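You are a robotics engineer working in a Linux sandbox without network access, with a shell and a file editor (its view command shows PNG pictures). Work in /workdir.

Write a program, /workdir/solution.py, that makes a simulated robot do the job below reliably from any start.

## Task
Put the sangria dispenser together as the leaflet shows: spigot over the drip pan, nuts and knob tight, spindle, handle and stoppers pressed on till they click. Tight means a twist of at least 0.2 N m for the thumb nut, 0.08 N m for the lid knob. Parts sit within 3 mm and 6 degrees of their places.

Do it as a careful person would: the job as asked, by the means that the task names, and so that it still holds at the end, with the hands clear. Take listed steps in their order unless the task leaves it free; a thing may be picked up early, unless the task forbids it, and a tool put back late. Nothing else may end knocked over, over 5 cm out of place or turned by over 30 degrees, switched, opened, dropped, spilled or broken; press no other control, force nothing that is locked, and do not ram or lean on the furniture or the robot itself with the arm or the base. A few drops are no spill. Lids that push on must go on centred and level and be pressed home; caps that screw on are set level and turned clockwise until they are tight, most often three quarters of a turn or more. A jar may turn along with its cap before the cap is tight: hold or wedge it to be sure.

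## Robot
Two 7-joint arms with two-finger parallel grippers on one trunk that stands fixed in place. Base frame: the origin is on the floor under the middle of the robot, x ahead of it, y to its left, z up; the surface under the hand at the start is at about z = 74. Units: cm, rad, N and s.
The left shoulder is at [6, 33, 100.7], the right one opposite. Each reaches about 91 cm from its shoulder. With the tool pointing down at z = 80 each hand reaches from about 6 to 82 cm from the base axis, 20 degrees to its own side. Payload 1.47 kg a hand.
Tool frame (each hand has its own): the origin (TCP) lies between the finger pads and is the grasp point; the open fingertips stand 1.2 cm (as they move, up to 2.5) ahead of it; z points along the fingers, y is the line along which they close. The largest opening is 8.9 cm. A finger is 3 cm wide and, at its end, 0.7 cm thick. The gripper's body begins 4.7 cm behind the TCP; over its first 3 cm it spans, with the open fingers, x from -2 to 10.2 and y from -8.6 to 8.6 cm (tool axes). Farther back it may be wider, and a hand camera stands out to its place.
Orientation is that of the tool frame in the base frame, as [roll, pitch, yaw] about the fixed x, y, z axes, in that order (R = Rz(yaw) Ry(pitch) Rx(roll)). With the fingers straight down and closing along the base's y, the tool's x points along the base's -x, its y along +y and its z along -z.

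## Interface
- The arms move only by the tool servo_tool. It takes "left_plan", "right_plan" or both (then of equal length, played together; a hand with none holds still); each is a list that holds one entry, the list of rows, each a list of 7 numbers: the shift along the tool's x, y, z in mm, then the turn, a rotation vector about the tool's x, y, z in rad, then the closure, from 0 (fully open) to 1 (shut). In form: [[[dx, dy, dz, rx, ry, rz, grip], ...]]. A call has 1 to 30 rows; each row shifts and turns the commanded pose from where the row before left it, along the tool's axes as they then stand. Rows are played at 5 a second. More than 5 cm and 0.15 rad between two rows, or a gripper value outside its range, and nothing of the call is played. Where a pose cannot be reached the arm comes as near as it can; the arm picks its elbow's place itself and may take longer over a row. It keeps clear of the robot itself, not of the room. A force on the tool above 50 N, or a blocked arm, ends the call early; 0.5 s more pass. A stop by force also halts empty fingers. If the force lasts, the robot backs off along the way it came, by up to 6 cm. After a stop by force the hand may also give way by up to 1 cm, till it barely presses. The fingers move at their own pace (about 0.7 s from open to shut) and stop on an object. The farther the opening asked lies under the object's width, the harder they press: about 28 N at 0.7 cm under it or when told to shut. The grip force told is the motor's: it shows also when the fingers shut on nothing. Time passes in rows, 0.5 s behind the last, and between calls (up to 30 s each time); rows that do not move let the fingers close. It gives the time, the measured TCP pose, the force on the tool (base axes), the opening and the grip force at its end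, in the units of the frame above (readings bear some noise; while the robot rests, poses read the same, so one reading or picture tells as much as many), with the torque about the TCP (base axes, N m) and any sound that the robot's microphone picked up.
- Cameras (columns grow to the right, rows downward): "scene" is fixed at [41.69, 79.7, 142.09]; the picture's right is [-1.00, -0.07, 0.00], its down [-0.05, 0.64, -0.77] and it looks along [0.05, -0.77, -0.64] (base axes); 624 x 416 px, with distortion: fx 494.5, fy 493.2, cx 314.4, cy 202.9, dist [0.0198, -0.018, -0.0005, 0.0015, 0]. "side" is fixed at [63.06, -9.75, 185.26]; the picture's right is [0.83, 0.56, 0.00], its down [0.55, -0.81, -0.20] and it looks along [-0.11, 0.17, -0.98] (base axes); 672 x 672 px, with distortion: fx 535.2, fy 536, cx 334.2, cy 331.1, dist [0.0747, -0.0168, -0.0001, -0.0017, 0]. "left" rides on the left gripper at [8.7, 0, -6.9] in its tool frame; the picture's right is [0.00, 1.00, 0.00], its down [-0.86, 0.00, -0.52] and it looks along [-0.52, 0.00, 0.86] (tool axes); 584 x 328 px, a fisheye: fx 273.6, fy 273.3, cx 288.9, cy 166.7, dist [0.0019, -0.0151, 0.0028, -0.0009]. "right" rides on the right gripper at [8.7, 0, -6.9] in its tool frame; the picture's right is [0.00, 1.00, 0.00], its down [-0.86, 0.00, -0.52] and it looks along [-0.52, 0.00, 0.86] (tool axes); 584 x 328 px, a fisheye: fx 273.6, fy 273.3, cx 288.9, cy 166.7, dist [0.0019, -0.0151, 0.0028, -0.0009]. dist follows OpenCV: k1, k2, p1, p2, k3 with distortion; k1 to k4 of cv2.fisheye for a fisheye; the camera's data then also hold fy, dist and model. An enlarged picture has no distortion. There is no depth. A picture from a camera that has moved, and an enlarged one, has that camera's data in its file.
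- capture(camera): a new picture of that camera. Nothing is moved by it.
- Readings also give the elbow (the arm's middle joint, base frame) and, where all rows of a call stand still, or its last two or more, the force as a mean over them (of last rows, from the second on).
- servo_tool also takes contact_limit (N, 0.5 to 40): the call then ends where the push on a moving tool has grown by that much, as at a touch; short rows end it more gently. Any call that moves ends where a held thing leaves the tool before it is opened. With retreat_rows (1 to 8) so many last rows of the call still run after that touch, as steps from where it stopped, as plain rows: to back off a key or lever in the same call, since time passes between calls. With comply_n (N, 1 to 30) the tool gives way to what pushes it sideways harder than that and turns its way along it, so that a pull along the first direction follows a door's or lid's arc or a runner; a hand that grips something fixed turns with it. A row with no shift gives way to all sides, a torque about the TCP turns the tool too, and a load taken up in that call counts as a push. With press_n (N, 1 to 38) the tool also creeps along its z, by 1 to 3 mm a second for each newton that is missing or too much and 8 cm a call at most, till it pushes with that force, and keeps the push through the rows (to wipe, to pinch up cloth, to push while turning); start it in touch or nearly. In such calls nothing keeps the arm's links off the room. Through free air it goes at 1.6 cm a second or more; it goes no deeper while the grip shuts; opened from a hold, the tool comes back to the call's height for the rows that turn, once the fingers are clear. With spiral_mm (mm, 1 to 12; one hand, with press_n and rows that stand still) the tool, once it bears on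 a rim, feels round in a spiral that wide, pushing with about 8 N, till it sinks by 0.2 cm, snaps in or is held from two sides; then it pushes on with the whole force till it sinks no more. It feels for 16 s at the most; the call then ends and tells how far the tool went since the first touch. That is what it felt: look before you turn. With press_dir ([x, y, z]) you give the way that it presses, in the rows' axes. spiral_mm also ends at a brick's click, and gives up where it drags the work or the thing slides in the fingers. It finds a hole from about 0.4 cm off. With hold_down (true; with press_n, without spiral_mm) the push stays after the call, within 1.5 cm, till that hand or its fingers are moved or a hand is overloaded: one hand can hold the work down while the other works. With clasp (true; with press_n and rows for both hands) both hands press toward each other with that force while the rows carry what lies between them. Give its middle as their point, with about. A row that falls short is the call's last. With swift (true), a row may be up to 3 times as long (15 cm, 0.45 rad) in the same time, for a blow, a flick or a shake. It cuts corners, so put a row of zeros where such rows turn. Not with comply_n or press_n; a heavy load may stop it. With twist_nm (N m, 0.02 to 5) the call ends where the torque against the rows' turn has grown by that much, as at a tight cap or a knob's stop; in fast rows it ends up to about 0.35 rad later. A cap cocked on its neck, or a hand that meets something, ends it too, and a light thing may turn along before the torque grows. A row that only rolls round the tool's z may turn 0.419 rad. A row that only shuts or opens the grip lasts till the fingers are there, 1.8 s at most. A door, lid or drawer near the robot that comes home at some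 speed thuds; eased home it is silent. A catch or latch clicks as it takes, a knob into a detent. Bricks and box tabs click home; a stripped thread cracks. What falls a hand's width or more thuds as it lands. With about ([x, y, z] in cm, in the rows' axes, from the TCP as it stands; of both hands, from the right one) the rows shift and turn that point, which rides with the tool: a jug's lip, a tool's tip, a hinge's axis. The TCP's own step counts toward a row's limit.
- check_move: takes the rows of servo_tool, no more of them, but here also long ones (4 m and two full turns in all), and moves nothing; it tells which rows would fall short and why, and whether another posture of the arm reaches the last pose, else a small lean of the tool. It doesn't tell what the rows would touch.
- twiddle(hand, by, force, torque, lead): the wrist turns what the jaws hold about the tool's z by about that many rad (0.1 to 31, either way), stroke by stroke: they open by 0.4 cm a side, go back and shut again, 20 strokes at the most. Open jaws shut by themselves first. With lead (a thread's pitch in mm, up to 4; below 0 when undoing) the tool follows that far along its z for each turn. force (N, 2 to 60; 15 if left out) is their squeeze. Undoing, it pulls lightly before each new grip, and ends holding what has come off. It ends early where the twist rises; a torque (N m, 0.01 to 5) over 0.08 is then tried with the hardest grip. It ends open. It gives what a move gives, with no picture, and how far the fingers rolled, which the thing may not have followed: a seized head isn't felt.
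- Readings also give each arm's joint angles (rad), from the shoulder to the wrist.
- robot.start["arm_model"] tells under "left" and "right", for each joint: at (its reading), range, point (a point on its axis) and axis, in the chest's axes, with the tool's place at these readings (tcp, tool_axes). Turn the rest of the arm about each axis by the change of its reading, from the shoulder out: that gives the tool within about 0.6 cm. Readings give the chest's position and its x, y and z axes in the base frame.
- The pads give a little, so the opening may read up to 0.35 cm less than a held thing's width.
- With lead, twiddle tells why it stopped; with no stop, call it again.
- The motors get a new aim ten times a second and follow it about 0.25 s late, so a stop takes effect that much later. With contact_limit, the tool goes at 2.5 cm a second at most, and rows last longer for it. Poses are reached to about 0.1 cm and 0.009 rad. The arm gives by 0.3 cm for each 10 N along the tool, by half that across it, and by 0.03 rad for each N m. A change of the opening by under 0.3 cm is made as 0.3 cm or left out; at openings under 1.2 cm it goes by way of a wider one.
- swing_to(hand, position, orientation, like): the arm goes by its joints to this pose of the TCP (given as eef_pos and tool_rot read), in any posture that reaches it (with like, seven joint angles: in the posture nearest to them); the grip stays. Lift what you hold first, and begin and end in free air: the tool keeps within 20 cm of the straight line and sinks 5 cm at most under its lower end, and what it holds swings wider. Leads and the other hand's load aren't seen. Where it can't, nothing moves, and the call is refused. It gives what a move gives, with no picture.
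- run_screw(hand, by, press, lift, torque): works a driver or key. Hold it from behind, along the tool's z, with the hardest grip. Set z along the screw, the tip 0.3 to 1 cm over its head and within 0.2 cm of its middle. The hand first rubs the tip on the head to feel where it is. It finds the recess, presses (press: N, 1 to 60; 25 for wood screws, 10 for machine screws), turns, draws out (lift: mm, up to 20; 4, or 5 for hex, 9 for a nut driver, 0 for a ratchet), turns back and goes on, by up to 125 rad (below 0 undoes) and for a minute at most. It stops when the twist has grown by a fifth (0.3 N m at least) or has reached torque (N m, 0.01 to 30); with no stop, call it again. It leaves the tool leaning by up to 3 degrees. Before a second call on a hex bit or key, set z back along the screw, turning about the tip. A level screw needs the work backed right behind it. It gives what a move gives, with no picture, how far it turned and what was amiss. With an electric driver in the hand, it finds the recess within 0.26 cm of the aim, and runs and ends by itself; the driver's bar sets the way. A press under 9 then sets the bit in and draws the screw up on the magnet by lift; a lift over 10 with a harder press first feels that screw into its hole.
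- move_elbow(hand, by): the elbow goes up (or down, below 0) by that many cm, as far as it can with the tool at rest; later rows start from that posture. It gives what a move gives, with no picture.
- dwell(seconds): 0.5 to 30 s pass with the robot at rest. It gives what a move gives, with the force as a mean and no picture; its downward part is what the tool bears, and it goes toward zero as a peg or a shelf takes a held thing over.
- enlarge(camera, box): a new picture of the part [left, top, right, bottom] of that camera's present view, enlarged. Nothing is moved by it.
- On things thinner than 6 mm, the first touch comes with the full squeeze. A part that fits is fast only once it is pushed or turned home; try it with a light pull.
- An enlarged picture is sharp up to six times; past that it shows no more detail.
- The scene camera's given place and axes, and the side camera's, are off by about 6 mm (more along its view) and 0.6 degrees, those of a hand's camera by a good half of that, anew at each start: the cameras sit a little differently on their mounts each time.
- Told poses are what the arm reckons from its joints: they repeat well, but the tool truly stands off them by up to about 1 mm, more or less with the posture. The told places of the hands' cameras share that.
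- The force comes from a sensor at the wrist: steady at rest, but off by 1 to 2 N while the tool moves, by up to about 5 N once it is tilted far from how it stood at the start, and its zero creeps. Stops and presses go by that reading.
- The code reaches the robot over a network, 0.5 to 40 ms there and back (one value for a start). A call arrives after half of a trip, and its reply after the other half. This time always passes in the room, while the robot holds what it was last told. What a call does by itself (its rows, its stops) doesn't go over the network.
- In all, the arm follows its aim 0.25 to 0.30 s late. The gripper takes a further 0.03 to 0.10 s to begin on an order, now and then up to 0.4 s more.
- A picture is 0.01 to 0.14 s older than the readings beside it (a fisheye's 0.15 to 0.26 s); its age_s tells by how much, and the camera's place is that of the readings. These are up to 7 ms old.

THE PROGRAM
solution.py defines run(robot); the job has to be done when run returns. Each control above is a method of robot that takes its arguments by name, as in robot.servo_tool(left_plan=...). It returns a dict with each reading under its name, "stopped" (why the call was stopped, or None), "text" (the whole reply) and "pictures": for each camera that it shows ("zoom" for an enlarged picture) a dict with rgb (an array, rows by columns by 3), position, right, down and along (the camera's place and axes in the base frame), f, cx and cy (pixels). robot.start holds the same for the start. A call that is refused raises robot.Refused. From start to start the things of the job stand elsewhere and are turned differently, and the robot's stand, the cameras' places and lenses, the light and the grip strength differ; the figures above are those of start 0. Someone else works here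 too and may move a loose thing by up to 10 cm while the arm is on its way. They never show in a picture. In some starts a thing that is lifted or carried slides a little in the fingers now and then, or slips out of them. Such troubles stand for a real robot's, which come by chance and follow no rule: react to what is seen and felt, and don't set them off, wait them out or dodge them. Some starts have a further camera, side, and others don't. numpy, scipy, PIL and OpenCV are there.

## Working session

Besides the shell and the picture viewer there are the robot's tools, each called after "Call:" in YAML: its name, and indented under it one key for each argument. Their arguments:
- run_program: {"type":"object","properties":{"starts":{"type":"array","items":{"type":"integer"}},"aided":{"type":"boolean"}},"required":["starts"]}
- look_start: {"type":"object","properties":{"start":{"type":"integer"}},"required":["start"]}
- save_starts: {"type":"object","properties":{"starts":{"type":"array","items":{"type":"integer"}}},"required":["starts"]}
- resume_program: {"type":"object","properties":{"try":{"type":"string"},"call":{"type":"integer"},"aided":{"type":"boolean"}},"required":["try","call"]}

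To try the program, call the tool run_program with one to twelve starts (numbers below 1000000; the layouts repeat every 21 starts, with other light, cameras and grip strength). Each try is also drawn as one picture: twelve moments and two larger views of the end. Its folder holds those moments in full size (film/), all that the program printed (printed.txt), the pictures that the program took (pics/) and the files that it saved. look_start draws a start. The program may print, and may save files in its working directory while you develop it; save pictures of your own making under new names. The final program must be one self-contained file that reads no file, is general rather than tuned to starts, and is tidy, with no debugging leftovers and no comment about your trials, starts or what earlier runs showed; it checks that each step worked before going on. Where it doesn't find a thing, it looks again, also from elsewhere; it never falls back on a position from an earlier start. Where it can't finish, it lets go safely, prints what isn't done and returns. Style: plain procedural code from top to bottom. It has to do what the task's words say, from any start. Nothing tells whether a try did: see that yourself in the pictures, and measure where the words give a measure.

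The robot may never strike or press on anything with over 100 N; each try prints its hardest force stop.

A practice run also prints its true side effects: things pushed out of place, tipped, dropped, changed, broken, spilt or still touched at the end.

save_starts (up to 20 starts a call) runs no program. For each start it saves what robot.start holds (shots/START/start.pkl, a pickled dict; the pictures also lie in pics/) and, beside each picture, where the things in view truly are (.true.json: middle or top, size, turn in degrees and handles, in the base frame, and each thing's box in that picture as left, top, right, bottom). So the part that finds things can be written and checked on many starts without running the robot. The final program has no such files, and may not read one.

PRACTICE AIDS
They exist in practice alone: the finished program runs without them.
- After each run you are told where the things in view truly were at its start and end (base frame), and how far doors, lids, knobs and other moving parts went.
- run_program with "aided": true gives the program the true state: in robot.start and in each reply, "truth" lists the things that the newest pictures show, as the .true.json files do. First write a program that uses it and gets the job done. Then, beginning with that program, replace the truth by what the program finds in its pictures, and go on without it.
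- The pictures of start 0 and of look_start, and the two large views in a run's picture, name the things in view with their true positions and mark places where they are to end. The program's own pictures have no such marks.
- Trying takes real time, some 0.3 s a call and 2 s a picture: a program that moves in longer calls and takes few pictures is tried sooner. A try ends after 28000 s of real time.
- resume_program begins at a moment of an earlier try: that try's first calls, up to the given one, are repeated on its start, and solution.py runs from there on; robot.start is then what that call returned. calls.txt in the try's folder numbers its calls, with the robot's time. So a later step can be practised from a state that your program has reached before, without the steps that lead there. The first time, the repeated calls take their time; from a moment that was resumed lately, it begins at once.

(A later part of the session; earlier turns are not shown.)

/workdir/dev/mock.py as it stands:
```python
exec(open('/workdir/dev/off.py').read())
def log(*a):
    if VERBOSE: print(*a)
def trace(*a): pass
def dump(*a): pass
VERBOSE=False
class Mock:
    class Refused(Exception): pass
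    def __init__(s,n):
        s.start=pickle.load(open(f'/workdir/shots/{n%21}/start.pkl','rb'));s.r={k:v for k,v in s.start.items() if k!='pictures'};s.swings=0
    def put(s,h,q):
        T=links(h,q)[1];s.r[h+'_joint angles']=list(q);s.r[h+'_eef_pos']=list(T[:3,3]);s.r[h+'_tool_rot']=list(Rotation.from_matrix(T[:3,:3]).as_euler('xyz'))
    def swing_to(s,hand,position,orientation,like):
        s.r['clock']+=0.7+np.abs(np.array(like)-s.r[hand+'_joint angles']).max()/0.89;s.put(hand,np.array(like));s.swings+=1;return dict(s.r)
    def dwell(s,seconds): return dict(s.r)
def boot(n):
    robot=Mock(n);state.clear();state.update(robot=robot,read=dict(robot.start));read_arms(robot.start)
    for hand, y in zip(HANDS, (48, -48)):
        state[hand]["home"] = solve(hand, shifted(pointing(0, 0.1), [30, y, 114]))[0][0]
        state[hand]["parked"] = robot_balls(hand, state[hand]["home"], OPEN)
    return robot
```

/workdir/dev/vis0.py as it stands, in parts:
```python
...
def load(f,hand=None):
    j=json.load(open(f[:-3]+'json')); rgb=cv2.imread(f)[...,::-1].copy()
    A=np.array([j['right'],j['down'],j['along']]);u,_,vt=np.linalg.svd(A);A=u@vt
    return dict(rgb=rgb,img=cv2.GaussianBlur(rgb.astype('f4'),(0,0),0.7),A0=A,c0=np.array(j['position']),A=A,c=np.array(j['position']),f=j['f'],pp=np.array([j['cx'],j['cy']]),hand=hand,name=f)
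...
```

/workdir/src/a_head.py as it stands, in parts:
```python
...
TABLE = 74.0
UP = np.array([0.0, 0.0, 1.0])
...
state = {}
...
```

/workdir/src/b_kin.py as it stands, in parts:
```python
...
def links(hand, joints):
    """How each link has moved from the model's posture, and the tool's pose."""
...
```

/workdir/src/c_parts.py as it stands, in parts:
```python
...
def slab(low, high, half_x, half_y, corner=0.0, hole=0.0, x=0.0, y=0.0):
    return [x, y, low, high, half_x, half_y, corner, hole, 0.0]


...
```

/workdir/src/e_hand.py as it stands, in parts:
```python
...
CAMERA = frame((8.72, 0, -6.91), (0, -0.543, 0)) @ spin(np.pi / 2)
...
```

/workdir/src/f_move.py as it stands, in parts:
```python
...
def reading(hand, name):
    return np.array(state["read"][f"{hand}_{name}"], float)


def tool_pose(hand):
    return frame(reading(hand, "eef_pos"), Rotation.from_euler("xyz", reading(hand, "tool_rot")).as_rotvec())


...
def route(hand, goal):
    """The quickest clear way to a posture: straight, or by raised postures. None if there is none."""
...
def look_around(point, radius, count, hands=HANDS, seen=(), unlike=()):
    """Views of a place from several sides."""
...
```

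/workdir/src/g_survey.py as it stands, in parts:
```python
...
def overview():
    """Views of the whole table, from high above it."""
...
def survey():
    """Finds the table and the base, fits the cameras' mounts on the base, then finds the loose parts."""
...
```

Call:
run_program:
  starts: [0,1,2,3,4,5,6,7,8,9]

```text
start 0: the program ran to its end; ended at 126 s after 58 calls; force stops 0; side effects: none; picture: runs/013_start0/film.png
truly, at the start (base frame, cm): dispenser base middle [52.8, 0.8, 81.1], turned -90.0 degrees; wooden leg middle [40.8, 40.4, 78.7], turned 0.0 degrees; wooden leg middle [58.4, 35.0, 78.7], turned -16.0 degrees; wooden leg middle [52.0, 38.6, 78.7], turned 151.0 degrees; wooden leg middle [40.7, 34.6, 78.7], turned 6.0 degrees; wooden shelf middle [43.6, 19.5, 74.7], turned -89.0 degrees; drip pan middle [34.5, -13.6, 74.8], turned -87.0 degrees; drip grate middle [51.8, -26.2, 74.8], turned 89.0 degrees; dispenser jar middle [66.3, 20.6, 82.0], turned 176.0 degrees; ice tube middle [68.8, -27.2, 80.1], turned 48.0 degrees; fruit basket middle [57.7, -39.0, 80.1], turned 8.0 degrees; wooden lid middle [77.0, -13.5, 75.5], turned -74.0 degrees; thumb nut middle [63.2, -15.3, 74.7], turned 114.0 degrees; thumb nut middle [33.2, -37.4, 74.7], turned -61.0 degrees; thumb nut middle [43.2, -29.1, 74.7], turned 165.0 degrees; thumb nut middle [59.0, -29.6, 74.7], turned 29.0 degrees
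truly, at the end (base frame, cm): dispenser base middle [52.8, 0.8, 81.1], turned -90.0 degrees; wooden leg middle [40.8, 40.4, 78.7], turned 0.0 degrees; wooden leg middle [58.4, 35.0, 78.7], turned -16.0 degrees; wooden leg middle [52.0, 38.6, 78.7], turned 151.0 degrees; wooden leg middle [40.7, 34.6, 78.7], turned 6.0 degrees; wooden shelf middle [43.6, 19.5, 74.7], turned -89.0 degrees; drip pan middle [34.5, -13.6, 74.8], turned -87.0 degrees; drip grate middle [51.8, -26.2, 74.8], turned 89.0 degrees; dispenser jar middle [66.3, 20.6, 82.0], turned 176.0 degrees; ice tube middle [68.8, -27.2, 80.1], turned 48.0 degrees; fruit basket middle [57.7, -39.0, 80.1], turned 8.0 degrees; wooden lid middle [77.0, -13.5, 75.5], turned -74.0 degrees; thumb nut middle [63.2, -15.3, 74.7], turned 114.0 degrees; thumb nut middle [33.2, -37.4, 74.7], turned -61.0 degrees; thumb nut middle [43.2, -29.1, 74.7], turned 165.0 degrees; thumb nut middle [59.0, -29.6, 74.7], turned 29.0 degrees
clock 125.8 real 322 cpu 59

start 1: the program ran to its end; ended at 154 s after 73 calls; force stops 0; side effects: none; picture: runs/013_start1/film.png
truly, at the start (base frame, cm): dispenser base middle [58.7, 5.6, 81.1], turned -87.0 degrees; wooden leg middle [47.6, 44.6, 78.7], turned -100.0 degrees; wooden leg middle [36.8, 15.2, 78.7], turned 110.0 degrees; wooden leg middle [64.0, 43.2, 78.7], turned 117.0 degrees; wooden leg middle [75.1, 43.3, 78.7], turned -45.0 degrees; wooden shelf middle [48.9, 30.7, 74.7], turned -7.0 degrees; drip pan middle [44.5, -11.9, 74.8], turned -98.0 degrees; drip grate middle [55.5, -11.4, 74.8], turned -150.0 degrees; dispenser jar middle [71.2, 29.6, 82.0], turned -89.0 degrees; ice tube middle [50.1, -26.5, 80.1], turned 155.0 degrees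; fruit basket middle [82.7, -24.8, 80.1], turned 28.0 degrees; wooden lid middle [89.2, -10.6, 75.5], turned 101.0 degrees; thumb nut middle [42.5, 4.8, 74.7], turned -99.0 degrees; thumb nut middle [38.8, -30.2, 74.7], turned 58.0 degrees; thumb nut middle [70.8, -18.8, 74.7], turned -63.0 degrees; thumb nut middle [73.2, -13.1, 74.7], turned 89.0 degrees
truly, at the end (base frame, cm): dispenser base middle [58.7, 5.6, 81.1], turned -87.0 degrees; wooden leg middle [47.6, 44.6, 78.7], turned -100.0 degrees; wooden leg middle [36.8, 15.2, 78.7], turned 110.0 degrees; wooden leg middle [64.0, 43.2, 78.7], turned 117.0 degrees; wooden leg middle [75.1, 43.3, 78.7], turned -45.0 degrees; wooden shelf middle [48.9, 30.7, 74.7], turned -7.0 degrees; drip pan middle [44.5, -11.9, 74.8], turned -98.0 degrees; drip grate middle [55.5, -11.4, 74.8], turned -150.0 degrees; dispenser jar middle [71.2, 29.6, 82.0], turned -89.0 degrees; ice tube middle [50.1, -26.5, 80.1], turned 155.0 degrees; fruit basket middle [82.7, -24.8, 80.1], turned 28.0 degrees; wooden lid middle [89.2, -10.6, 75.5], turned 101.0 degrees; thumb nut middle [42.5, 4.8, 74.7], turned -99.0 degrees; thumb nut middle [38.8, -30.2, 74.7], turned 58.0 degrees; thumb nut middle [70.8, -18.8, 74.7], turned -63.0 degrees; thumb nut middle [73.2, -13.1, 74.7], turned 89.0 degrees
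clock 154.1 real 334 cpu 66

start 2: the program ran to its end; ended at 112 s after 52 calls; force stops 0; side effects: none; picture: runs/013_start2/film.png
truly, at the start (base frame, cm): dispenser base middle [62.8, -4.2, 81.1], turned -90.0 degrees; wooden leg middle [55.3, 34.3, 78.7], turned -43.0 degrees; wooden leg middle [72.4, 32.4, 78.7], turned 68.0 degrees; wooden leg middle [42.5, 27.5, 78.7], turned 90.0 degrees; wooden leg middle [55.6, 28.3, 78.7], turned 99.0 degrees; wooden shelf middle [53.5, 15.6, 74.7], turned -89.0 degrees; drip pan middle [45.7, -16.6, 74.8], turned 88.0 degrees; drip grate middle [80.2, 0.7, 74.8], turned 77.0 degrees; dispenser jar middle [75.6, 20.2, 82.0], turned -71.0 degrees; ice tube middle [55.4, -18.7, 80.1], turned 160.0 degrees; fruit basket middle [54.4, -34.7, 80.1], turned 67.0 degrees; wooden lid middle [89.8, -27.4, 75.5], turned 12.0 degrees; thumb nut middle [45.0, -25.4, 74.7], turned -104.0 degrees; thumb nut middle [65.2, -22.4, 74.7], turned -144.0 degrees; thumb nut middle [75.8, -19.6, 74.7], turned -162.0 degrees; thumb nut middle [44.0, -35.0, 74.7], turned 112.0 degrees
truly, at the end (base frame, cm): dispenser base middle [62.8, -4.2, 81.1], turned -90.0 degrees; wooden leg middle [55.3, 34.3, 78.7], turned -43.0 degrees; wooden leg middle [72.4, 32.4, 78.7], turned 68.0 degrees; wooden leg middle [42.5, 27.5, 78.7], turned 90.0 degrees; wooden leg middle [55.6, 28.3, 78.7], turned 99.0 degrees; wooden shelf middle [53.5, 15.6, 74.7], turned -89.0 degrees; drip pan middle [45.7, -16.6, 74.8], turned 88.0 degrees; drip grate middle [80.2, 0.7, 74.8], turned 77.0 degrees; dispenser jar middle [75.6, 20.2, 82.0], turned -71.0 degrees; ice tube middle [55.4, -18.7, 80.1], turned 160.0 degrees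; fruit basket middle [54.4, -34.7, 80.1], turned 67.0 degrees; wooden lid middle [89.8, -27.4, 75.5], turned 12.0 degrees; thumb nut middle [45.0, -25.4, 74.7], turned -104.0 degrees; thumb nut middle [65.2, -22.4, 74.7], turned -144.0 degrees; thumb nut middle [75.8, -19.6, 74.7], turned -162.0 degrees; thumb nut middle [44.0, -35.0, 74.7], turned 112.0 degrees
and, joints)
    ~~~~~~^^^^^^^^^^^^^^
  File "solution.py", line 786, in travel
    swing(hand, joints)
    ~~~~~^^^^^^^^^^^^^^
  File "solution.py", line 743, in swing
    raise Trouble(f"a swing was refused: {refusal}")
<run_path>.Trouble: a swing was refused: it found no way there; nothing moved

clock 111.6 real 269 cpu 54

start 3: the program ran to its end; ended at 151 s after 72 calls; force stops 0; side effects: none; picture: runs/013_start3/film.png
truly, at the start (base frame, cm): dispenser base middle [48.4, 5.6, 81.1], turned 92.0 degrees; wooden leg middle [31.6, 25.2, 78.7], turned 50.0 degrees; wooden leg middle [72.7, 42.8, 78.7], turned 79.0 degrees; wooden leg middle [42.7, 41.4, 78.7], turned 138.0 degrees; wooden leg middle [60.3, 44.2, 78.7], turned -85.0 degrees; wooden shelf middle [43.5, 26.8, 74.7], turned -90.0 degrees; drip pan middle [34.9, -19.2, 74.8], turned -108.0 degrees; drip grate middle [45.4, -18.7, 74.8], turned 117.0 degrees; dispenser jar middle [63.2, 26.5, 82.0], turned 92.0 degrees; ice tube middle [72.3, -18.4, 80.1], turned -78.0 degrees; fruit basket middle [65.9, -24.9, 80.1], turned -177.0 degrees; wooden lid middle [73.2, -6.2, 75.5], turned -75.0 degrees; thumb nut middle [32.5, 5.8, 74.7], turned 109.0 degrees; thumb nut middle [36.5, -28.6, 74.7], turned 136.0 degrees; thumb nut middle [54.2, -21.0, 74.7], turned -117.0 degrees; thumb nut middle [43.0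, -8.5, 74.7], turned -38.0 degrees
truly, at the end (base frame, cm): dispenser base middle [48.4, 5.6, 81.1], turned 92.0 degrees; wooden leg middle [31.6, 25.2, 78.7], turned 50.0 degrees; wooden leg middle [72.7, 42.8, 78.7], turned 79.0 degrees; wooden leg middle [42.7, 41.4, 78.7], turned 138.0 degrees; wooden leg middle [60.3, 44.2, 78.7], turned -85.0 degrees; wooden shelf middle [43.5, 26.8, 74.7], turned -90.0 degrees; drip pan middle [34.9, -19.2, 74.8], turned -108.0 degrees; drip grate middle [45.4, -18.7, 74.8], turned 117.0 degrees; dispenser jar middle [63.2, 26.5, 82.0], turned 92.0 degrees; ice tube middle [72.3, -18.4, 80.1], turned -78.0 degrees; fruit basket middle [65.9, -24.9, 80.1], turned -177.0 degrees; wooden lid middle [73.2, -6.2, 75.5], turned -75.0 degrees; thumb nut middle [32.5, 5.8, 74.7], turned 109.0 degrees; thumb nut middle [36.5, -28.6, 74.7], turned 136.0 degrees; thumb nut middle [54.2, -21.0, 74.7], turned -117.0 degrees; thumb nut middle [43.0, -8.5, 74.7], turned -38.0 degrees
clock 150.7 real 296 cpu 66

start 4: the program ran to its end; ended at 46 s after 25 calls; force stops 0; side effects: none; picture: runs/013_start4/film.png
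truly, at the start (base frame, cm): dispenser base middle [53.0, -5.2, 81.1], turned -89.0 degrees; wooden leg middle [49.4, 31.9, 78.7], turned 166.0 degrees; wooden leg middle [41.0, 31.0, 78.7], turned -96.0 degrees; wooden leg middle [35.8, 33.8, 78.7], turned 162.0 degrees; wooden leg middle [61.7, 31.3, 78.7], turned 30.0 degrees; wooden shelf middle [46.5, 14.9, 74.7], turned -92.0 degrees; drip pan middle [62.3, -24.6, 74.8], turned -21.0 degrees; drip grate middle [35.2, -5.2, 74.8], turned -80.0 degrees; dispenser jar middle [68.6, 15.3, 82.0], turned -6.0 degrees; ice tube middle [78.1, -35.6, 80.1], turned 9.0 degrees; fruit basket middle [42.5, -37.9, 80.1], turned -38.0 degrees; wooden lid middle [77.8, -22.7, 75.5], turned -72.0 degrees; thumb nut middle [37.0, -24.5, 74.7], turned -71.0 degrees; thumb nut middle [50.4, -23.9, 74.7], turned -91.0 degrees; thumb nut middle [42.7, -22.5, 74.7], turned 22.0 degrees; thumb nut middle [38.9, -30.5, 74.7], turned -147.0 degrees
truly, at the end (base frame, cm): dispenser base middle [53.0, -5.2, 81.1], turned -89.0 degrees; wooden leg middle [49.4, 31.9, 78.7], turned 166.0 degrees; wooden leg middle [41.0, 31.0, 78.7], turned -96.0 degrees; wooden leg middle [35.8, 33.8, 78.7], turned 162.0 degrees; wooden leg middle [61.7, 31.3, 78.7], turned 30.0 degrees; wooden shelf middle [46.5, 14.9, 74.7], turned -92.0 degrees; drip pan middle [62.3, -24.6, 74.8], turned -21.0 degrees; drip grate middle [35.2, -5.2, 74.8], turned -80.0 degrees; dispenser jar middle [68.6, 15.3, 82.0], turned -6.0 degrees; ice tube middle [78.1, -35.6, 80.1], turned 9.0 degrees; fruit basket middle [42.5, -37.9, 80.1], turned -38.0 degrees; wooden lid middle [77.8, -22.7, 75.5], turned -72.0 degrees; thumb nut middle [37.0, -24.5, 74.7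], turned -71.0 degrees; thumb nut middle [50.4, -23.9, 74.7], turned -91.0 degrees; thumb nut middle [42.7, -22.5, 74.7], turned 22.0 degrees; thumb nut middle [38.9, -30.5, 74.7], turned -147.0 degrees
and, joints)
    ~~~~~~^^^^^^^^^^^^^^
  File "solution.py", line 786, in travel
    swing(hand, joints)
    ~~~~~^^^^^^^^^^^^^^
  File "solution.py", line 743, in swing
    raise Trouble(f"a swing was refused: {refusal}")
<run_path>.Trouble: a swing was refused: it found no way there; nothing moved

clock 46.1 real 91 cpu 15

start 5: the program ran to its end; ended at 34 s after 21 calls; force stops 0; side effects: none; picture: runs/013_start5/film.png
truly, at the start (base frame, cm): dispenser base middle [51.9, -12.8, 81.1], turned -85.0 degrees; wooden leg middle [33.9, -8.5, 78.7], turned -73.0 degrees; wooden leg middle [55.8, 24.5, 78.7], turned 81.0 degrees; wooden leg middle [61.6, 20.8, 78.7], turned 166.0 degrees; wooden leg middle [33.7, 25.0, 78.7], turned 105.0 degrees; wooden shelf middle [46.0, 12.2, 74.7], turned 176.0 degrees; drip pan middle [35.7, -35.6, 74.8], turned -166.0 degrees; drip grate middle [47.4, -30.8, 74.8], turned -88.0 degrees; dispenser jar middle [66.9, 5.7, 82.0], turned -91.0 degrees; ice tube middle [57.6, -44.7, 80.1], turned 162.0 degrees; fruit basket middle [57.7, -29.9, 80.1], turned -76.0 degrees; wooden lid middle [83.1, -32.1, 75.5], turned -94.0 degrees; thumb nut middle [72.5, -36.6, 74.7], turned 91.0 degrees; thumb nut middle [41.4, -46.6, 74.7], turned 84.0 degrees; thumb nut middle [38.1, -26.5, 74.7], turned -52.0 degrees; thumb nut middle [46.9, -44.4, 74.7], turned -84.0 degrees
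truly, at the end (base frame, cm): dispenser base middle [51.9, -12.8, 81.1], turned -85.0 degrees; wooden leg middle [33.9, -8.5, 78.7], turned -73.0 degrees; wooden leg middle [55.8, 24.5, 78.7], turned 81.0 degrees; wooden leg middle [61.6, 20.8, 78.7], turned 166.0 degrees; wooden leg middle [33.7, 25.0, 78.7], turned 105.0 degrees; wooden shelf middle [46.0, 12.2, 74.7], turned 176.0 degrees; drip pan middle [35.7, -35.6, 74.8], turned -166.0 degrees; drip grate middle [47.4, -30.8, 74.8], turned -88.0 degrees; dispenser jar middle [66.9, 5.7, 82.0], turned -91.0 degrees; ice tube middle [57.6, -44.7, 80.1], turned 162.0 degrees; fruit basket middle [57.7, -29.9, 80.1], turned -76.0 degrees; wooden lid middle [83.1, -32.1, 75.5], turned -94.0 degrees; thumb nut middle [72.5, -36.6, 74.7], turned 91.0 degrees; thumb nut middle [41.4, -46.6, 74.7], turned 84.0 degrees; thumb nut middle [38.1, -26.5, 74.7], turned -52.0 degrees; thumb nut middle [46.9, -44.4, 74.7], turned -84.0 degrees
and, joints)
    ~~~~~~^^^^^^^^^^^^^^
  File "solution.py", line 786, in travel
    swing(hand, joints)
    ~~~~~^^^^^^^^^^^^^^
  File "solution.py", line 743, in swing
    raise Trouble(f"a swing was refused: {refusal}")
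<run_path>.Trouble: a swing was refused: it found no way there; nothing moved

clock 33.9 real 61 cpu 15

start 6: the program ran to its end; ended at 124 s after 62 calls; force stops 0; side effects: none; picture: runs/013_start6/film.png
truly, at the start (base frame, cm): dispenser base middle [55.9, 2.3, 81.1], turned -89.0 degrees; wooden leg middle [37.6, 9.2, 78.7], turned 88.0 degrees; wooden leg middle [53.5, 37.5, 78.7], turned -133.0 degrees; wooden leg middle [46.1, 35.5, 78.7], turned -137.0 degrees; wooden leg middle [72.7, 34.2, 78.7], turned 167.0 degrees; wooden shelf middle [45.5, 21.4, 74.7], turned -90.0 degrees; drip pan middle [40.9, -14.1, 74.8], turned -99.0 degrees; drip grate middle [50.0, -16.1, 74.8], turned -82.0 degrees; dispenser jar middle [68.8, 21.6, 82.0], turned 90.0 degrees; ice tube middle [55.9, -29.2, 80.1], turned -151.0 degrees; fruit basket middle [86.5, -26.0, 80.1], turned -158.0 degrees; wooden lid middle [77.7, -13.7, 75.5], turned -103.0 degrees; thumb nut middle [45.3, -26.8, 74.7], turned 102.0 degrees; thumb nut middle [44.9, -32.9, 74.7], turned 81.0 degrees; thumb nut middle [65.2, -23.0, 74.7], turned 92.0 degrees; thumb nut middle [56.4, -9.8, 74.7], turned 18.0 degrees
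truly, at the end (base frame, cm): dispenser base middle [55.9, 2.3, 81.1], turned -89.0 degrees; wooden leg middle [37.6, 9.2, 78.7], turned 88.0 degrees; wooden leg middle [53.5, 37.5, 78.7], turned -133.0 degrees; wooden leg middle [46.1, 35.5, 78.7], turned -137.0 degrees; wooden leg middle [72.7, 34.2, 78.7], turned 167.0 degrees; wooden shelf middle [45.5, 21.4, 74.7], turned -90.0 degrees; drip pan middle [40.9, -14.1, 74.8], turned -99.0 degrees; drip grate middle [50.0, -16.1, 74.8], turned -82.0 degrees; dispenser jar middle [68.8, 21.6, 82.0], turned 90.0 degrees; ice tube middle [55.9, -29.2, 80.1], turned -151.0 degrees; fruit basket middle [86.5, -26.0, 80.1], turned -158.0 degrees; wooden lid middle [77.7, -13.7, 75.5], turned -103.0 degrees; thumb nut middle [45.3, -26.8, 74.7], turned 102.0 degrees; thumb nut middle [44.9, -32.9, 74.7], turned 81.0 degrees; thumb nut middle [65.2, -23.0, 74.7], turned 92.0 degrees; thumb nut middle [56.4, -9.8, 74.7], turned 18.0 degrees
clock 124.0 real 297 cpu 60

start 7: the program ran to its end; ended at 115 s after 57 calls; force stops 0; side effects: none; picture: runs/013_start7/film.png
truly, at the start (base frame, cm): dispenser base middle [57.8, 0.8, 81.1], turned -90.0 degrees; wooden leg middle [71.7, 37.6, 78.7], turned 48.0 degrees; wooden leg middle [39.4, 34.7, 78.7], turned -126.0 degrees; wooden leg middle [45.4, 37.7, 78.7], turned -60.0 degrees; wooden leg middle [53.4, 35.9, 78.7], turned -167.0 degrees; wooden shelf middle [48.5, 21.8, 74.7], turned -90.0 degrees; drip pan middle [40.6, -16.2, 74.8], turned 54.0 degrees; drip grate middle [50.4, -20.5, 74.8], turned -97.0 degrees; dispenser jar middle [68.0, 24.7, 82.0], turned 91.0 degrees; ice tube middle [62.9, -32.9, 80.1], turned 173.0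 degrees; fruit basket middle [64.7, -26.4, 80.1], turned 172.0 degrees; wooden lid middle [85.3, -18.4, 75.5], turned 121.0 degrees; thumb nut middle [40.3, 3.0, 74.7], turned -19.0 degrees; thumb nut middle [62.7, -19.1, 74.7], turned -124.0 degrees; thumb nut middle [54.8, -30.1, 74.7], turned 159.0 degrees; thumb nut middle [40.4, -7.0, 74.7], turned -58.0 degrees
truly, at the end (base frame, cm): dispenser base middle [57.8, 0.8, 81.1], turned -90.0 degrees; wooden leg middle [71.7, 37.6, 78.7], turned 48.0 degrees; wooden leg middle [39.4, 34.7, 78.7], turned -126.0 degrees; wooden leg middle [45.4, 37.7, 78.7], turned -60.0 degrees; wooden leg middle [53.4, 35.9, 78.7], turned -167.0 degrees; wooden shelf middle [48.5, 21.8, 74.7], turned -90.0 degrees; drip pan middle [40.6, -16.2, 74.8], turned 54.0 degrees; drip grate middle [50.4, -20.5, 74.8], turned -97.0 degrees; dispenser jar middle [68.0, 24.7, 82.0], turned 91.0 degrees; ice tube middle [62.9, -32.9, 80.1], turned 173.0 degrees; fruit basket middle [64.7, -26.4, 80.1], turned 172.0 degrees; wooden lid middle [85.3, -18.4, 75.5], turned 121.0 degrees; thumb nut middle [40.3, 3.0, 74.7], turned -19.0 degrees; thumb nut middle [62.7, -19.1, 74.7], turned -124.0 degrees; thumb nut middle [54.8, -30.1, 74.7], turned 159.0 degrees; thumb nut middle [40.4, -7.0, 74.7], turned -58.0 degrees
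clock 115.2 real 310 cpu 59

start 8: the program ran to its end; ended at 156 s after 74 calls; force stops 0; side effects: none; picture: runs/013_start8/film.png
truly, at the start (base frame, cm): dispenser base middle [54.6, -3.1, 81.1], turned -92.0 degrees; wooden leg middle [33.6, 30.1, 78.7], turned -91.0 degrees; wooden leg middle [53.5, 33.1, 78.7], turned -49.0 degrees; wooden leg middle [35.0, -1.5, 78.7], turned 12.0 degrees; wooden leg middle [72.8, 28.9, 78.7], turned -16.0 degrees; wooden shelf middle [44.9, 16.7, 74.7], turned -85.0 degrees; drip pan middle [37.7, -20.7, 74.8], turned 24.0 degrees; drip grate middle [51.6, -24.3, 74.8], turned -83.0 degrees; dispenser jar middle [66.9, 16.5, 82.0], turned -82.0 degrees; ice tube middle [66.6, -30.7, 80.1], turned 165.0 degrees; fruit basket middle [63.2, -19.8, 80.1], turned -120.0 degrees; wooden lid middle [82.8, -20.4, 75.5], turned 136.0 degrees; thumb nut middle [41.8, -33.9, 74.7], turned 144.0 degrees; thumb nut middle [30.9, -43.2, 74.7], turned 149.0 degrees; thumb nut middle [65.0, -42.5, 74.7], turned -114.0 degrees; thumb nut middle [35.5, -30.8, 74.7], turned 9.0 degrees
truly, at the end (base frame, cm): dispenser base middle [54.6, -3.1, 81.1], turned -92.0 degrees; wooden leg middle [33.6, 30.1, 78.7], turned -91.0 degrees; wooden leg middle [53.5, 33.1, 78.7], turned -49.0 degrees; wooden leg middle [35.0, -1.5, 78.7], turned 12.0 degrees; wooden leg middle [72.8, 28.9, 78.7], turned -16.0 degrees; wooden shelf middle [44.9, 16.7, 74.7], turned -85.0 degrees; drip pan middle [37.7, -20.7, 74.8], turned 24.0 degrees; drip grate middle [51.6, -24.3, 74.8], turned -83.0 degrees; dispenser jar middle [66.9, 16.5, 82.0], turned -82.0 degrees; ice tube middle [66.6, -30.7, 80.1], turned 165.0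 degrees; fruit basket middle [63.2, -19.8, 80.1], turned -120.0 degrees; wooden lid middle [82.8, -20.4, 75.5], turned 136.0 degrees; thumb nut middle [41.8, -33.9, 74.7], turned 144.0 degrees; thumb nut middle [30.9, -43.2, 74.7], turned 149.0 degrees; thumb nut middle [65.0, -42.5, 74.7], turned -114.0 degrees; thumb nut middle [35.5, -30.8, 74.7], turned 9.0 degrees
clock 156.3 real 348 cpu 66

start 9: the program ran to its end; ended at 152 s after 76 calls; force stops 0; side effects: none; picture: runs/013_start9/film.png
truly, at the start (base frame, cm): dispenser base middle [52.5, 4.6, 81.1], turned -89.0 degrees; wooden leg middle [35.8, 43.2, 78.7], turned -34.0 degrees; wooden leg middle [36.8, 38.0, 78.7], turned -76.0 degrees; wooden leg middle [31.9, 38.3, 78.7], turned 73.0 degrees; wooden leg middle [64.0, 37.4, 78.7], turned -126.0 degrees; wooden shelf middle [44.7, 26.0, 74.7], turned -90.0 degrees; drip pan middle [34.2, -13.2, 74.8], turned -86.0 degrees; drip grate middle [50.8, -12.2, 74.8], turned 51.0 degrees; dispenser jar middle [64.5, 24.4, 82.0], turned -89.0 degrees; ice tube middle [75.2, -23.4, 80.1], turned -93.0 degrees; fruit basket middle [74.6, -30.9, 80.1], turned 51.0 degrees; wooden lid middle [80.2, -10.6, 75.5], turned 21.0 degrees; thumb nut middle [35.2, 13.5, 74.7], turned 3.0 degrees; thumb nut middle [45.0, -21.4, 74.7], turned 91.0 degrees; thumb nut middle [42.6, -12.5, 74.7], turned 143.0 degrees; thumb nut middle [42.8, -27.8, 74.7], turned -94.0 degrees
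truly, at the end (base frame, cm): dispenser base middle [52.5, 4.6, 81.1], turned -89.0 degrees; wooden leg middle [35.8, 43.2, 78.7], turned -34.0 degrees; wooden leg middle [36.8, 38.0, 78.7], turned -76.0 degrees; wooden leg middle [31.9, 38.3, 78.7], turned 73.0 degrees; wooden leg middle [64.0, 37.4, 78.7], turned -126.0 degrees; wooden shelf middle [44.7, 26.0, 74.7], turned -90.0 degrees; drip pan middle [34.2, -13.2, 74.8], turned -86.0 degrees; drip grate middle [50.8, -12.2, 74.8], turned 51.0 degrees; dispenser jar middle [64.5, 24.4, 82.0], turned -89.0 degrees; ice tube middle [75.2, -23.4, 80.1], turned -93.0 degrees; fruit basket middle [74.6, -30.9, 80.1], turned 51.0 degrees; wooden lid middle [80.2, -10.6, 75.5], turned 21.0 degrees; thumb nut middle [35.2, 13.5, 74.7], turned 3.0 degrees; thumb nut middle [45.0, -21.4, 74.7], turned 91.0 degrees; thumb nut middle [42.6, -12.5, 74.7], turned 143.0 degrees; thumb nut middle [42.8, -27.8, 74.7], turned -94.0 degrees
clock 151.8 real 337 cpu 66
```

```bash
cd /workdir/runs && ls 013_start2; for n in 2 4 5; do echo == $n; tail -4 013_start$n/trace.txt | cut -c1-200; tail -3 013_start$n/calls.txt | cut -c1-420; done; grep -h "confirm" 013_start*/log.txt | cut -c1-190; grep -h calib 013_start*/log.txt | cut -c1-60
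```

```text
calls.txt
film
film.png
log.txt
pics
printed.txt
solution.py
survey.pkl
trace.txt
== 2
48 109.7 swing l 0  e[52.84, -17.67, 92.37] t[3.14, -0.452, -1.571] w[-0.6, 0.3, 0.3] t[-0.02, -0.07, 0.07] w8.88 | 
49 110.7 dwell 
50 110.7 enlar l 0 {'box': [239, 63, 339, 163]} e[52.97, -17.58, 92.38] t[3.142, -0.454, -1.569] w[-1.0, 0.4, -0.1] t[-0.04, -0.12, 0.1] w8.88 | 
51 111.6 swing l 0  e[51.13, -17.18, 97.99] t[-3.141, -0.468, -1.609] w[-0.6, 0.4, 0.5] t[0.0, -0.08, 0.08] w8.88 | 
49 110.7 s dwell
50 110.7 s enlarge
51 111.6 s swing_to
== 4
21 39.5 swing l 0  e[61.89, 16.57, 100.33] t[-3.141, -0.95, -1.963] w[0.8, -0.3, -0.8] t[-0.05, 0.11, -0.1] w8.88 | 
22 40.5 dwell 
23 40.5 enlar l 0 {'box': [213, 36, 365, 188]} e[61.89, 16.58, 100.33] t[3.14, -0.95, -1.963] w[0.9, -0.4, -1.0] t[-0.05, 0.13, -0.11] w8.88 | 
24 46.1 swing l 0  e[31.5, -6.06, 113.18] t[2.939, -0.974, 0.742] w[0.2, 0.8, 0.7] t[-0.12, 0.11, -0.09] w8.88 | 
22 40.5 s dwell
23 40.5 s enlarge
24 46.1 s swing_to
== 5
17 30.8 swing r 0  e[29.97, -48.03, 113.98] t[-3.14, -0.103, -0.002] w[0.0, 0.2, 0.1] t[-0.04, -0.01, -0.03] w8.87 | 
18 32.9 swing l 0  e[45.33, -6.01, 108.81] t[3.14, -0.449, -0.78] w[0.0, -0.2, -0.5] t[0.0, -0.03, 0.0] w8.87 | 
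19 33.9 dwell 
20 33.9 enlar l 0 {'box': [214, 35, 366, 187]} e[45.31, -6.03, 108.81] t[3.14, -0.449, -0.782] w[0.2, -0.1, -0.5] t[-0.01, 0.0, -0.02] w8.87 | 
18 32.9 s swing_to
19 33.9 s dwell
20 33.9 s enlarge
115/52 confirm handle [67.876  6.615] 2 [([68.0, 6.7], [0.8, -0.6], np.float64(0.21), 0.6), ([68.6, 3.9], [0.6, 0.8], np.float64(0.14), 0.34), ([71.7, 4.2], [-0.8, 0.6], np.float64(0.15), 0.
126/58 confirm spindle [ 52.752 -14.597] 2 [([52.8, -14.7], [-0.5, -0.8], np.float64(0.24), 0.49), ([51.3, -18.2], [0.5, 0.9], np.float64(0.16), 0.23), ([53.1, -15.5], [-0.8, 0.5], np.float6
114/53 confirm leg [74.956 43.278] 2 [([75.0, 43.2], [0.0, -0.0], np.float64(0.63), 0.61)]
127/60 confirm handle [ 66.701 -25.38 ] 2 [([70.3, -26.5], [-0.9, 0.5], np.float64(0.32), 0.59), ([66.3, -24.2], [0.9, -0.5], np.float64(0.2), 0.35), ([68.5, -27.7], [0.5, 0.9], np.float64(0
143/67 confirm jar [73.857 29.607] 2 [([73.9, 29.6], [0.0, 0.0], np.float64(0.38), 0.54)]
154/73 confirm spindle [39.091  0.365] 2 [([39.1, 0.4], [0.1, -1.0], np.float64(0.22), 0.51), ([41.2, -0.3], [-1.0, -0.2], np.float64(0.21), 0.28), ([41.1, -0.9], [-1.0, -0.1], np.float64(0.
    if confirm(part, pose, ways):
  File "solution.py", line 967, in confirm
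114/53 confirm knob [59.146 38.603] 2 [([59.0, 38.5], [-0.0, 0.0], np.float64(0.64), 0.54)]
125/60 confirm handle [68.928  6.666] 2 [([68.8, 6.5], [0.9, 0.4], np.float64(0.27), 0.52), ([73.0, 8.2], [-0.9, -0.4], np.float64(0.23), 0.35), ([72.0, 7.9], [-0.9, -0.4], np.float64(0.17),
136/66 confirm jar [60.418 26.554] 2 [([60.2, 26.3], [0.0, 0.0], np.float64(0.43), 0.54)]
151/72 confirm spindle [ 58.703 -25.445] 2 [([56.1, -26.3], [0.8, -0.6], np.float64(0.19), 0.48), ([57.5, -28.4], [0.2, 1.0], np.float64(0.19), 0.23), ([56.2, -27.3], [0.6, 0.8], np.float64(
105/50 confirm blue stopper [ 58.205 -37.614] 2 [([58.1, -37.5], [-0.0, -0.0], np.float64(0.7), 0.53)]
114/56 confirm handle [ 56.175 -20.43 ] 2 [([56.2, -20.4], [1.0, 0.2], np.float64(0.29), 0.6), ([59.6, -19.6], [-1.0, -0.2], np.float64(0.19), 0.29), ([57.5, -17.6], [0.3, -1.0], np.float64(
124/62 confirm spindle [39.014 -2.867] 2 [([39.1, -2.8], [0.1, 1.0], np.float64(0.19), 0.55), ([41.7, -0.5], [-1.0, -0.1], np.float64(0.18), 0.23), ([41.4, 0.2], [-0.9, -0.4], np.float64(0.1
104/51 confirm handle [ 76.335 -34.674] 2 [([79.9, -35.3], [-0.9, 0.3], np.float64(0.22), 0.53), ([77.7, -36.6], [0.2, 1.0], np.float64(0.17), 0.43), ([77.0, -34.7], [0.9, 0.4], np.float64(0
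115/57 confirm spindle [76.846 -2.35 ] 2 [([77.5, -3.1], [-0.7, -0.6], np.float64(0.25), 0.55), ([78.4, -4.7], [-1.0, -0.1], np.float64(0.17), 0.3), ([73.4, -5.0], [-1.0, -0.0], np.float64(0
116/54 confirm leg [72.526 28.745] 2 [([72.8, 28.7], [-0.0, -0.0], np.float64(0.61), 0.66)]
128/61 confirm handle [ 46.925 -39.994] 2 [([45.0, -42.9], [-0.2, 1.0], np.float64(0.32), 0.57), ([43.9, -38.4], [0.2, -1.0], np.float64(0.22), 0.4), ([44.1, -39.4], [0.3, -1.0], np.float64(
145/68 confirm jar [69.733 16.709] 2 [([69.6, 16.7], [0.0, 0.0], np.float64(0.38), 0.47), ([71.5, 17.9], [-0.0, -0.0], np.float64(0.2), 0.32)]
156/74 confirm spindle [ 61.334 -27.809] 2 [([60.5, -28.9], [-0.9, 0.4], np.float64(0.19), 0.5), ([59.9, -26.3], [-0.6, -0.7], np.float64(0.12), 0.31), ([60.1, -26.6], [-0.5, -0.8], np.float
107/50 confirm leg [37.056 38.193] 2 [([36.7, 38.0], [-0.0, 0.0], np.float64(0.63), 0.63)]
115/56 confirm leg [64.035 37.391] 2 [([63.9, 37.4], [-0.0, 0.0], np.float64(0.66), 0.63)]
126/63 confirm handle [ 63.102 -11.952] 2 [([64.5, -16.1], [-0.9, 0.5], np.float64(0.26), 0.59), ([61.7, -15.7], [0.4, 0.9], np.float64(0.22), 0.34), ([60.4, -14.1], [0.9, -0.4], np.float64(
141/70 confirm jar [67.381 24.434] 2 [([67.3, 24.4], [0.0, -0.0], np.float64(0.37), 0.51)]
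152/76 confirm spindle [ 52.13  -24.201] 2 [([49.9, -23.8], [0.5, -0.8], np.float64(0.18), 0.59), ([52.1, -23.5], [-0.8, -0.6], np.float64(0.18), 0.24), ([48.4, -25.6], [0.9, 0.4], np.float6
52/30 calib left [52.645  0.809 73.929] -3.141 [0.088 0.151 
72/43 calib right [52.702  0.847 73.925] -3.140 [ 0.182  0.2
50/30 calib left [58.569  5.554 73.922] -3.090 [ 0.229  0.06
74/45 calib right [58.526  5.619 74.007] -3.090 [-0.08  -0.0
50/30 calib left [62.475 -4.162 73.871] 3.140 [ 0.522 -0.25 
74/45 calib right [62.722 -4.226 73.85 ] 3.140 [-0.531  0.13
50/30 calib left [48.19   5.59  74.001] 0.031 [-0.181  0.28 
75/46 calib right [48.357  5.65  73.963] 0.030 [ 0.084  0.13
49/30 calib left [55.778  2.281 73.911] -3.129 [ 0.439  0.03
69/44 calib right [55.851  2.367 73.967] -3.125 [-0.253  0.0
50/30 calib left [57.836  0.81  73.935] -3.140 [-0.262  0.07
69/45 calib right [57.841  0.72  73.968] -3.141 [-0.13  -0.0
52/31 calib left [54.6   -3.244 73.92 ] 3.116 [ 0.325 -0.113
78/47 calib right [54.38  -3.223 74.05 ] 3.117 [0.38  0.158 
49/30 calib left [52.535  4.573 73.973] -3.115 [ 0.114  0.27
69/43 calib right [52.422  4.461 73.911] -3.117 [ 0.346  0.2
```

```bash
cd /workdir && cat >> dev/mock.py <<'EOF'
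def restore(f,n):
    robot=Mock(n);state.clear();state.update(pickle.load(open(f,'rb')));state['robot']=robot;robot.r=dict(state['read']);return robot
EOF
cat > tmp/t7.py <<'EOF'
exec(open('dev/mock.py').read())
import re
for n in (5,4,2):
    r=restore(f'runs/013_start{n}/survey.pkl',n)
    print(n,reading('left','joint angles'),reading('left','eef_pos'),reading('right','eef_pos'),reading('right','joint angles'))
    r=boot(n)
    s=pickle.load(open(f'runs/013_start{n}/survey.pkl','rb'))
    state.update(parts=s['parts'][:2], table=[], room=[(np.eye(4), slab(0, TABLE+17, 300, 300))])
    def snap(h,box): return dict(hand=h,told=tool_pose(h)@CAMERA,box=box)
    overview()
    old=r.swing_to
    def sw(hand,position,orientation,like):
        q0=np.array(r.r[hand+'_joint angles']);P=links(hand,np.linspace(q0,like,21))[1][:,:3,3];ch=np.linspace(P[0],P[-1],21)
        print('  ',hand,np.array(position),np.array(like),'dev %.1f sink %.1f'%(np.linalg.norm(P-ch,axis=1).max(),min(P[0,2],P[-1,2])-P[:,2].min()));return old(hand,position,orientation,like)
    r.swing_to=sw
    if n!=2: V=look_around(s['parts'][1]['pose'][:3,3]+3*UP,12,4,['left'],[s['parts'][1]])
EOF
python tmp/t7.py; grep swing runs/013_start4/trace.txt | cut -c1-90 | tail -7
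```

```text
5 [ 0.724 -0.084  0.054  1.95   0.009  0.826 -0.007] [ 45.31  -6.03 108.81] [ 30.01 -48.   113.97] [-0.609 -0.689  0.     2.155  0.058  1.592 -0.604]
   right [ 30. -48. 114.] [-0.609 -0.69   0.     2.156  0.057  1.594 -0.605] dev 6.5 sink 0.0
   left [ 45.245  -6.22  108.745] [ 0.785 -0.08   0.     1.948  0.001  0.823 -0.001] dev 2.3 sink 0.0
   left [ 30.217 -21.777 100.385] [ 1.483  0.596  0.     1.326 -0.889  1.6    2.03 ] dev 3.0 sink 0.3
   left [ 52.683   8.8   114.484] [ 0.087  0.348  0.     1.322  0.888  1.852 -2.03 ] dev 9.6 sink 3.0
   left [ 60.801   8.808 100.385] [ 0.087  0.598  0.     1.322  0.888  1.602 -2.03 ] dev 0.6 sink 0.0
   left [ 51.002 -11.978 110.066] [ 0.785  0.431  0.     1.143  0.     1.367 -0.001] dev 3.0 sink 0.0
4 [ 1.276  0.07   0.173  1.733 -0.918  1.745  2.114] [ 31.5   -6.06 113.18] [ 29.99 -48.   113.98] [-0.613 -0.688  0.     2.155  0.059  1.595 -0.606]
   right [ 30. -48. 114.] [-0.61  -0.689  0.     2.155  0.057  1.593 -0.606] dev 6.5 sink 0.0
   left [ 44.269  -1.432 108.745] [ 0.793 -0.193  0.     2.054 -0.223  0.874  0.508] dev 1.9 sink 0.0
   left [ 61.849  16.624 100.385] [-0.047  0.64   0.     1.247  0.839  1.72  -2.087] dev 3.3 sink 0.5
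   left [ 31.521  -6.091 113.178] [ 1.44   0.07   0.     1.731 -0.908  1.738  2.107] dev 9.2 sink 2.6
   left [ 31.264 -13.961 100.385] [ 1.44   0.32   0.     1.731 -0.908  1.488  2.107] dev 0.6 sink 0.0
   left [ 51.781  -4.54  110.039] [ 0.711  0.249  0.     1.401 -0.064  1.301  0.329] dev 2.7 sink 0.0
2 [ 0.703  0.48   0.051  1.482  0.419  0.909 -1.079] [ 51.13 -17.18  97.99] [ 29.98 -48.03 113.96] [-0.607 -0.689 -0.002  2.157  0.056  1.592 -0.606]
5 9.0 swing r 0  e[45.98, -22.05, 118.06] t[3.14, -0.105, 0.0] w[0.2, -0.2, 0.1] t[0.03, 0
9 11.7 swing l 0  e[55.01, 22.01, 118.05] t[3.138, -0.594, 0.005] w[0.2, 0.8, 0.1] t[-0.1,
13 14.3 swing r 0  e[54.99, -21.95, 117.95] t[3.136, -0.597, 0.002] w[-0.6, 0.1, -1.0] t[-
17 31.8 swing r 0  e[29.99, -48.0, 114.01] t[-3.138, -0.103, -0.003] w[-0.1, 0.1, 0.1] t[-
18 34.0 swing l 0  e[44.38, -1.31, 108.81] t[3.141, -0.452, -0.391] w[-0.6, 0.4, 0.2] t[-0
21 39.5 swing l 0  e[61.89, 16.57, 100.33] t[-3.141, -0.95, -1.963] w[0.8, -0.3, -0.8] t[-
24 46.1 swing l 0  e[31.5, -6.06, 113.18] t[2.939, -0.974, 0.742] w[0.2, 0.8, 0.7] t[-0.12
```

```bash
cd /workdir && cat > tmp/t7.py <<'EOF'
exec(open('dev/mock.py').read())
r=restore(f'runs/013_start2/survey.pkl',2)
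q0=reading('left','joint angles')
print(q0,route('left',state['left']['home']))
EOF
python tmp/t7.py; tail -22 runs/013_start2/log.txt | cut -c1-150; grep swing runs/013_start2/trace.txt | cut -c1-70 | tail -12
```

```text
[ 0.703  0.48   0.051  1.482  0.419  0.909 -1.079] [array([-0.608, -0.688,  0.   ,  2.155,  0.057,  1.593, -0.605])]
Traceback (most recent call last):
  File "solution.py", line 1030, in run
    survey()
    ~~~~~~^^
  File "solution.py", line 958, in survey
    locate(part, views)
    ~~~~~~^^^^^^^^^^^^^
  File "solution.py", line 997, in locate
    if confirm(part, pose, ways):
       ~~~~~~~^^^^^^^^^^^^^^^^^^
  File "solution.py", line 967, in confirm
    views = look_around(middle, radius + 2.5, 2, seen=state["parts"][-1:])
  File "solution.py", line 877, in look_around
    travel(hand, joints)
    ~~~~~~^^^^^^^^^^^^^^
  File "solution.py", line 786, in travel
    swing(hand, joints)
    ~~~~~^^^^^^^^^^^^^^
  File "solution.py", line 743, in swing
    raise Trouble(f"a swing was refused: {refusal}")
<run_path>.Trouble: a swing was refused: it found no way there; nothing moved

28 48.9 swing l 0  e[61.65, -4.41, 110.09] t[3.138, -0.197, -0.393] w[
31 52.8 swing l 0  e[54.58, 32.65, 118.28] t[-3.113, -0.135, -0.202] w
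32 54.5 swing l 0  e[29.98, 47.99, 113.94] t[-3.14, -0.101, 0.002] w[0
33 56.9 swing r 0  e[59.1, -13.66, 108.82] t[3.138, -0.449, 1.176] w[-
36 63.0 swing r 0  e[46.22, 11.67, 100.45] t[-3.134, -0.95, -0.792] w[
39 69.0 swing r 0  e[44.74, -19.17, 104.32] t[3.124, -1.039, 0.885] w[
40 69.8 swing r 0  e[46.21, -21.43, 100.31] t[-3.136, -0.946, 0.787] w
43 73.3 swing r 0  e[61.89, -5.61, 110.07] t[3.14, -0.199, 0.786] w[-0
46 106.4 swing r 0  e[29.98, -48.01, 113.98] t[3.14, -0.099, 0.005] w[
47 108.1 swing l 0  e[56.2, 24.54, 108.95] t[3.096, -0.295, -0.84] w[-
48 109.7 swing l 0  e[52.84, -17.67, 92.37] t[3.14, -0.452, -1.571] w[
51 111.6 swing l 0  e[51.13, -17.18, 97.99] t[-3.141, -0.468, -1.609] 
```

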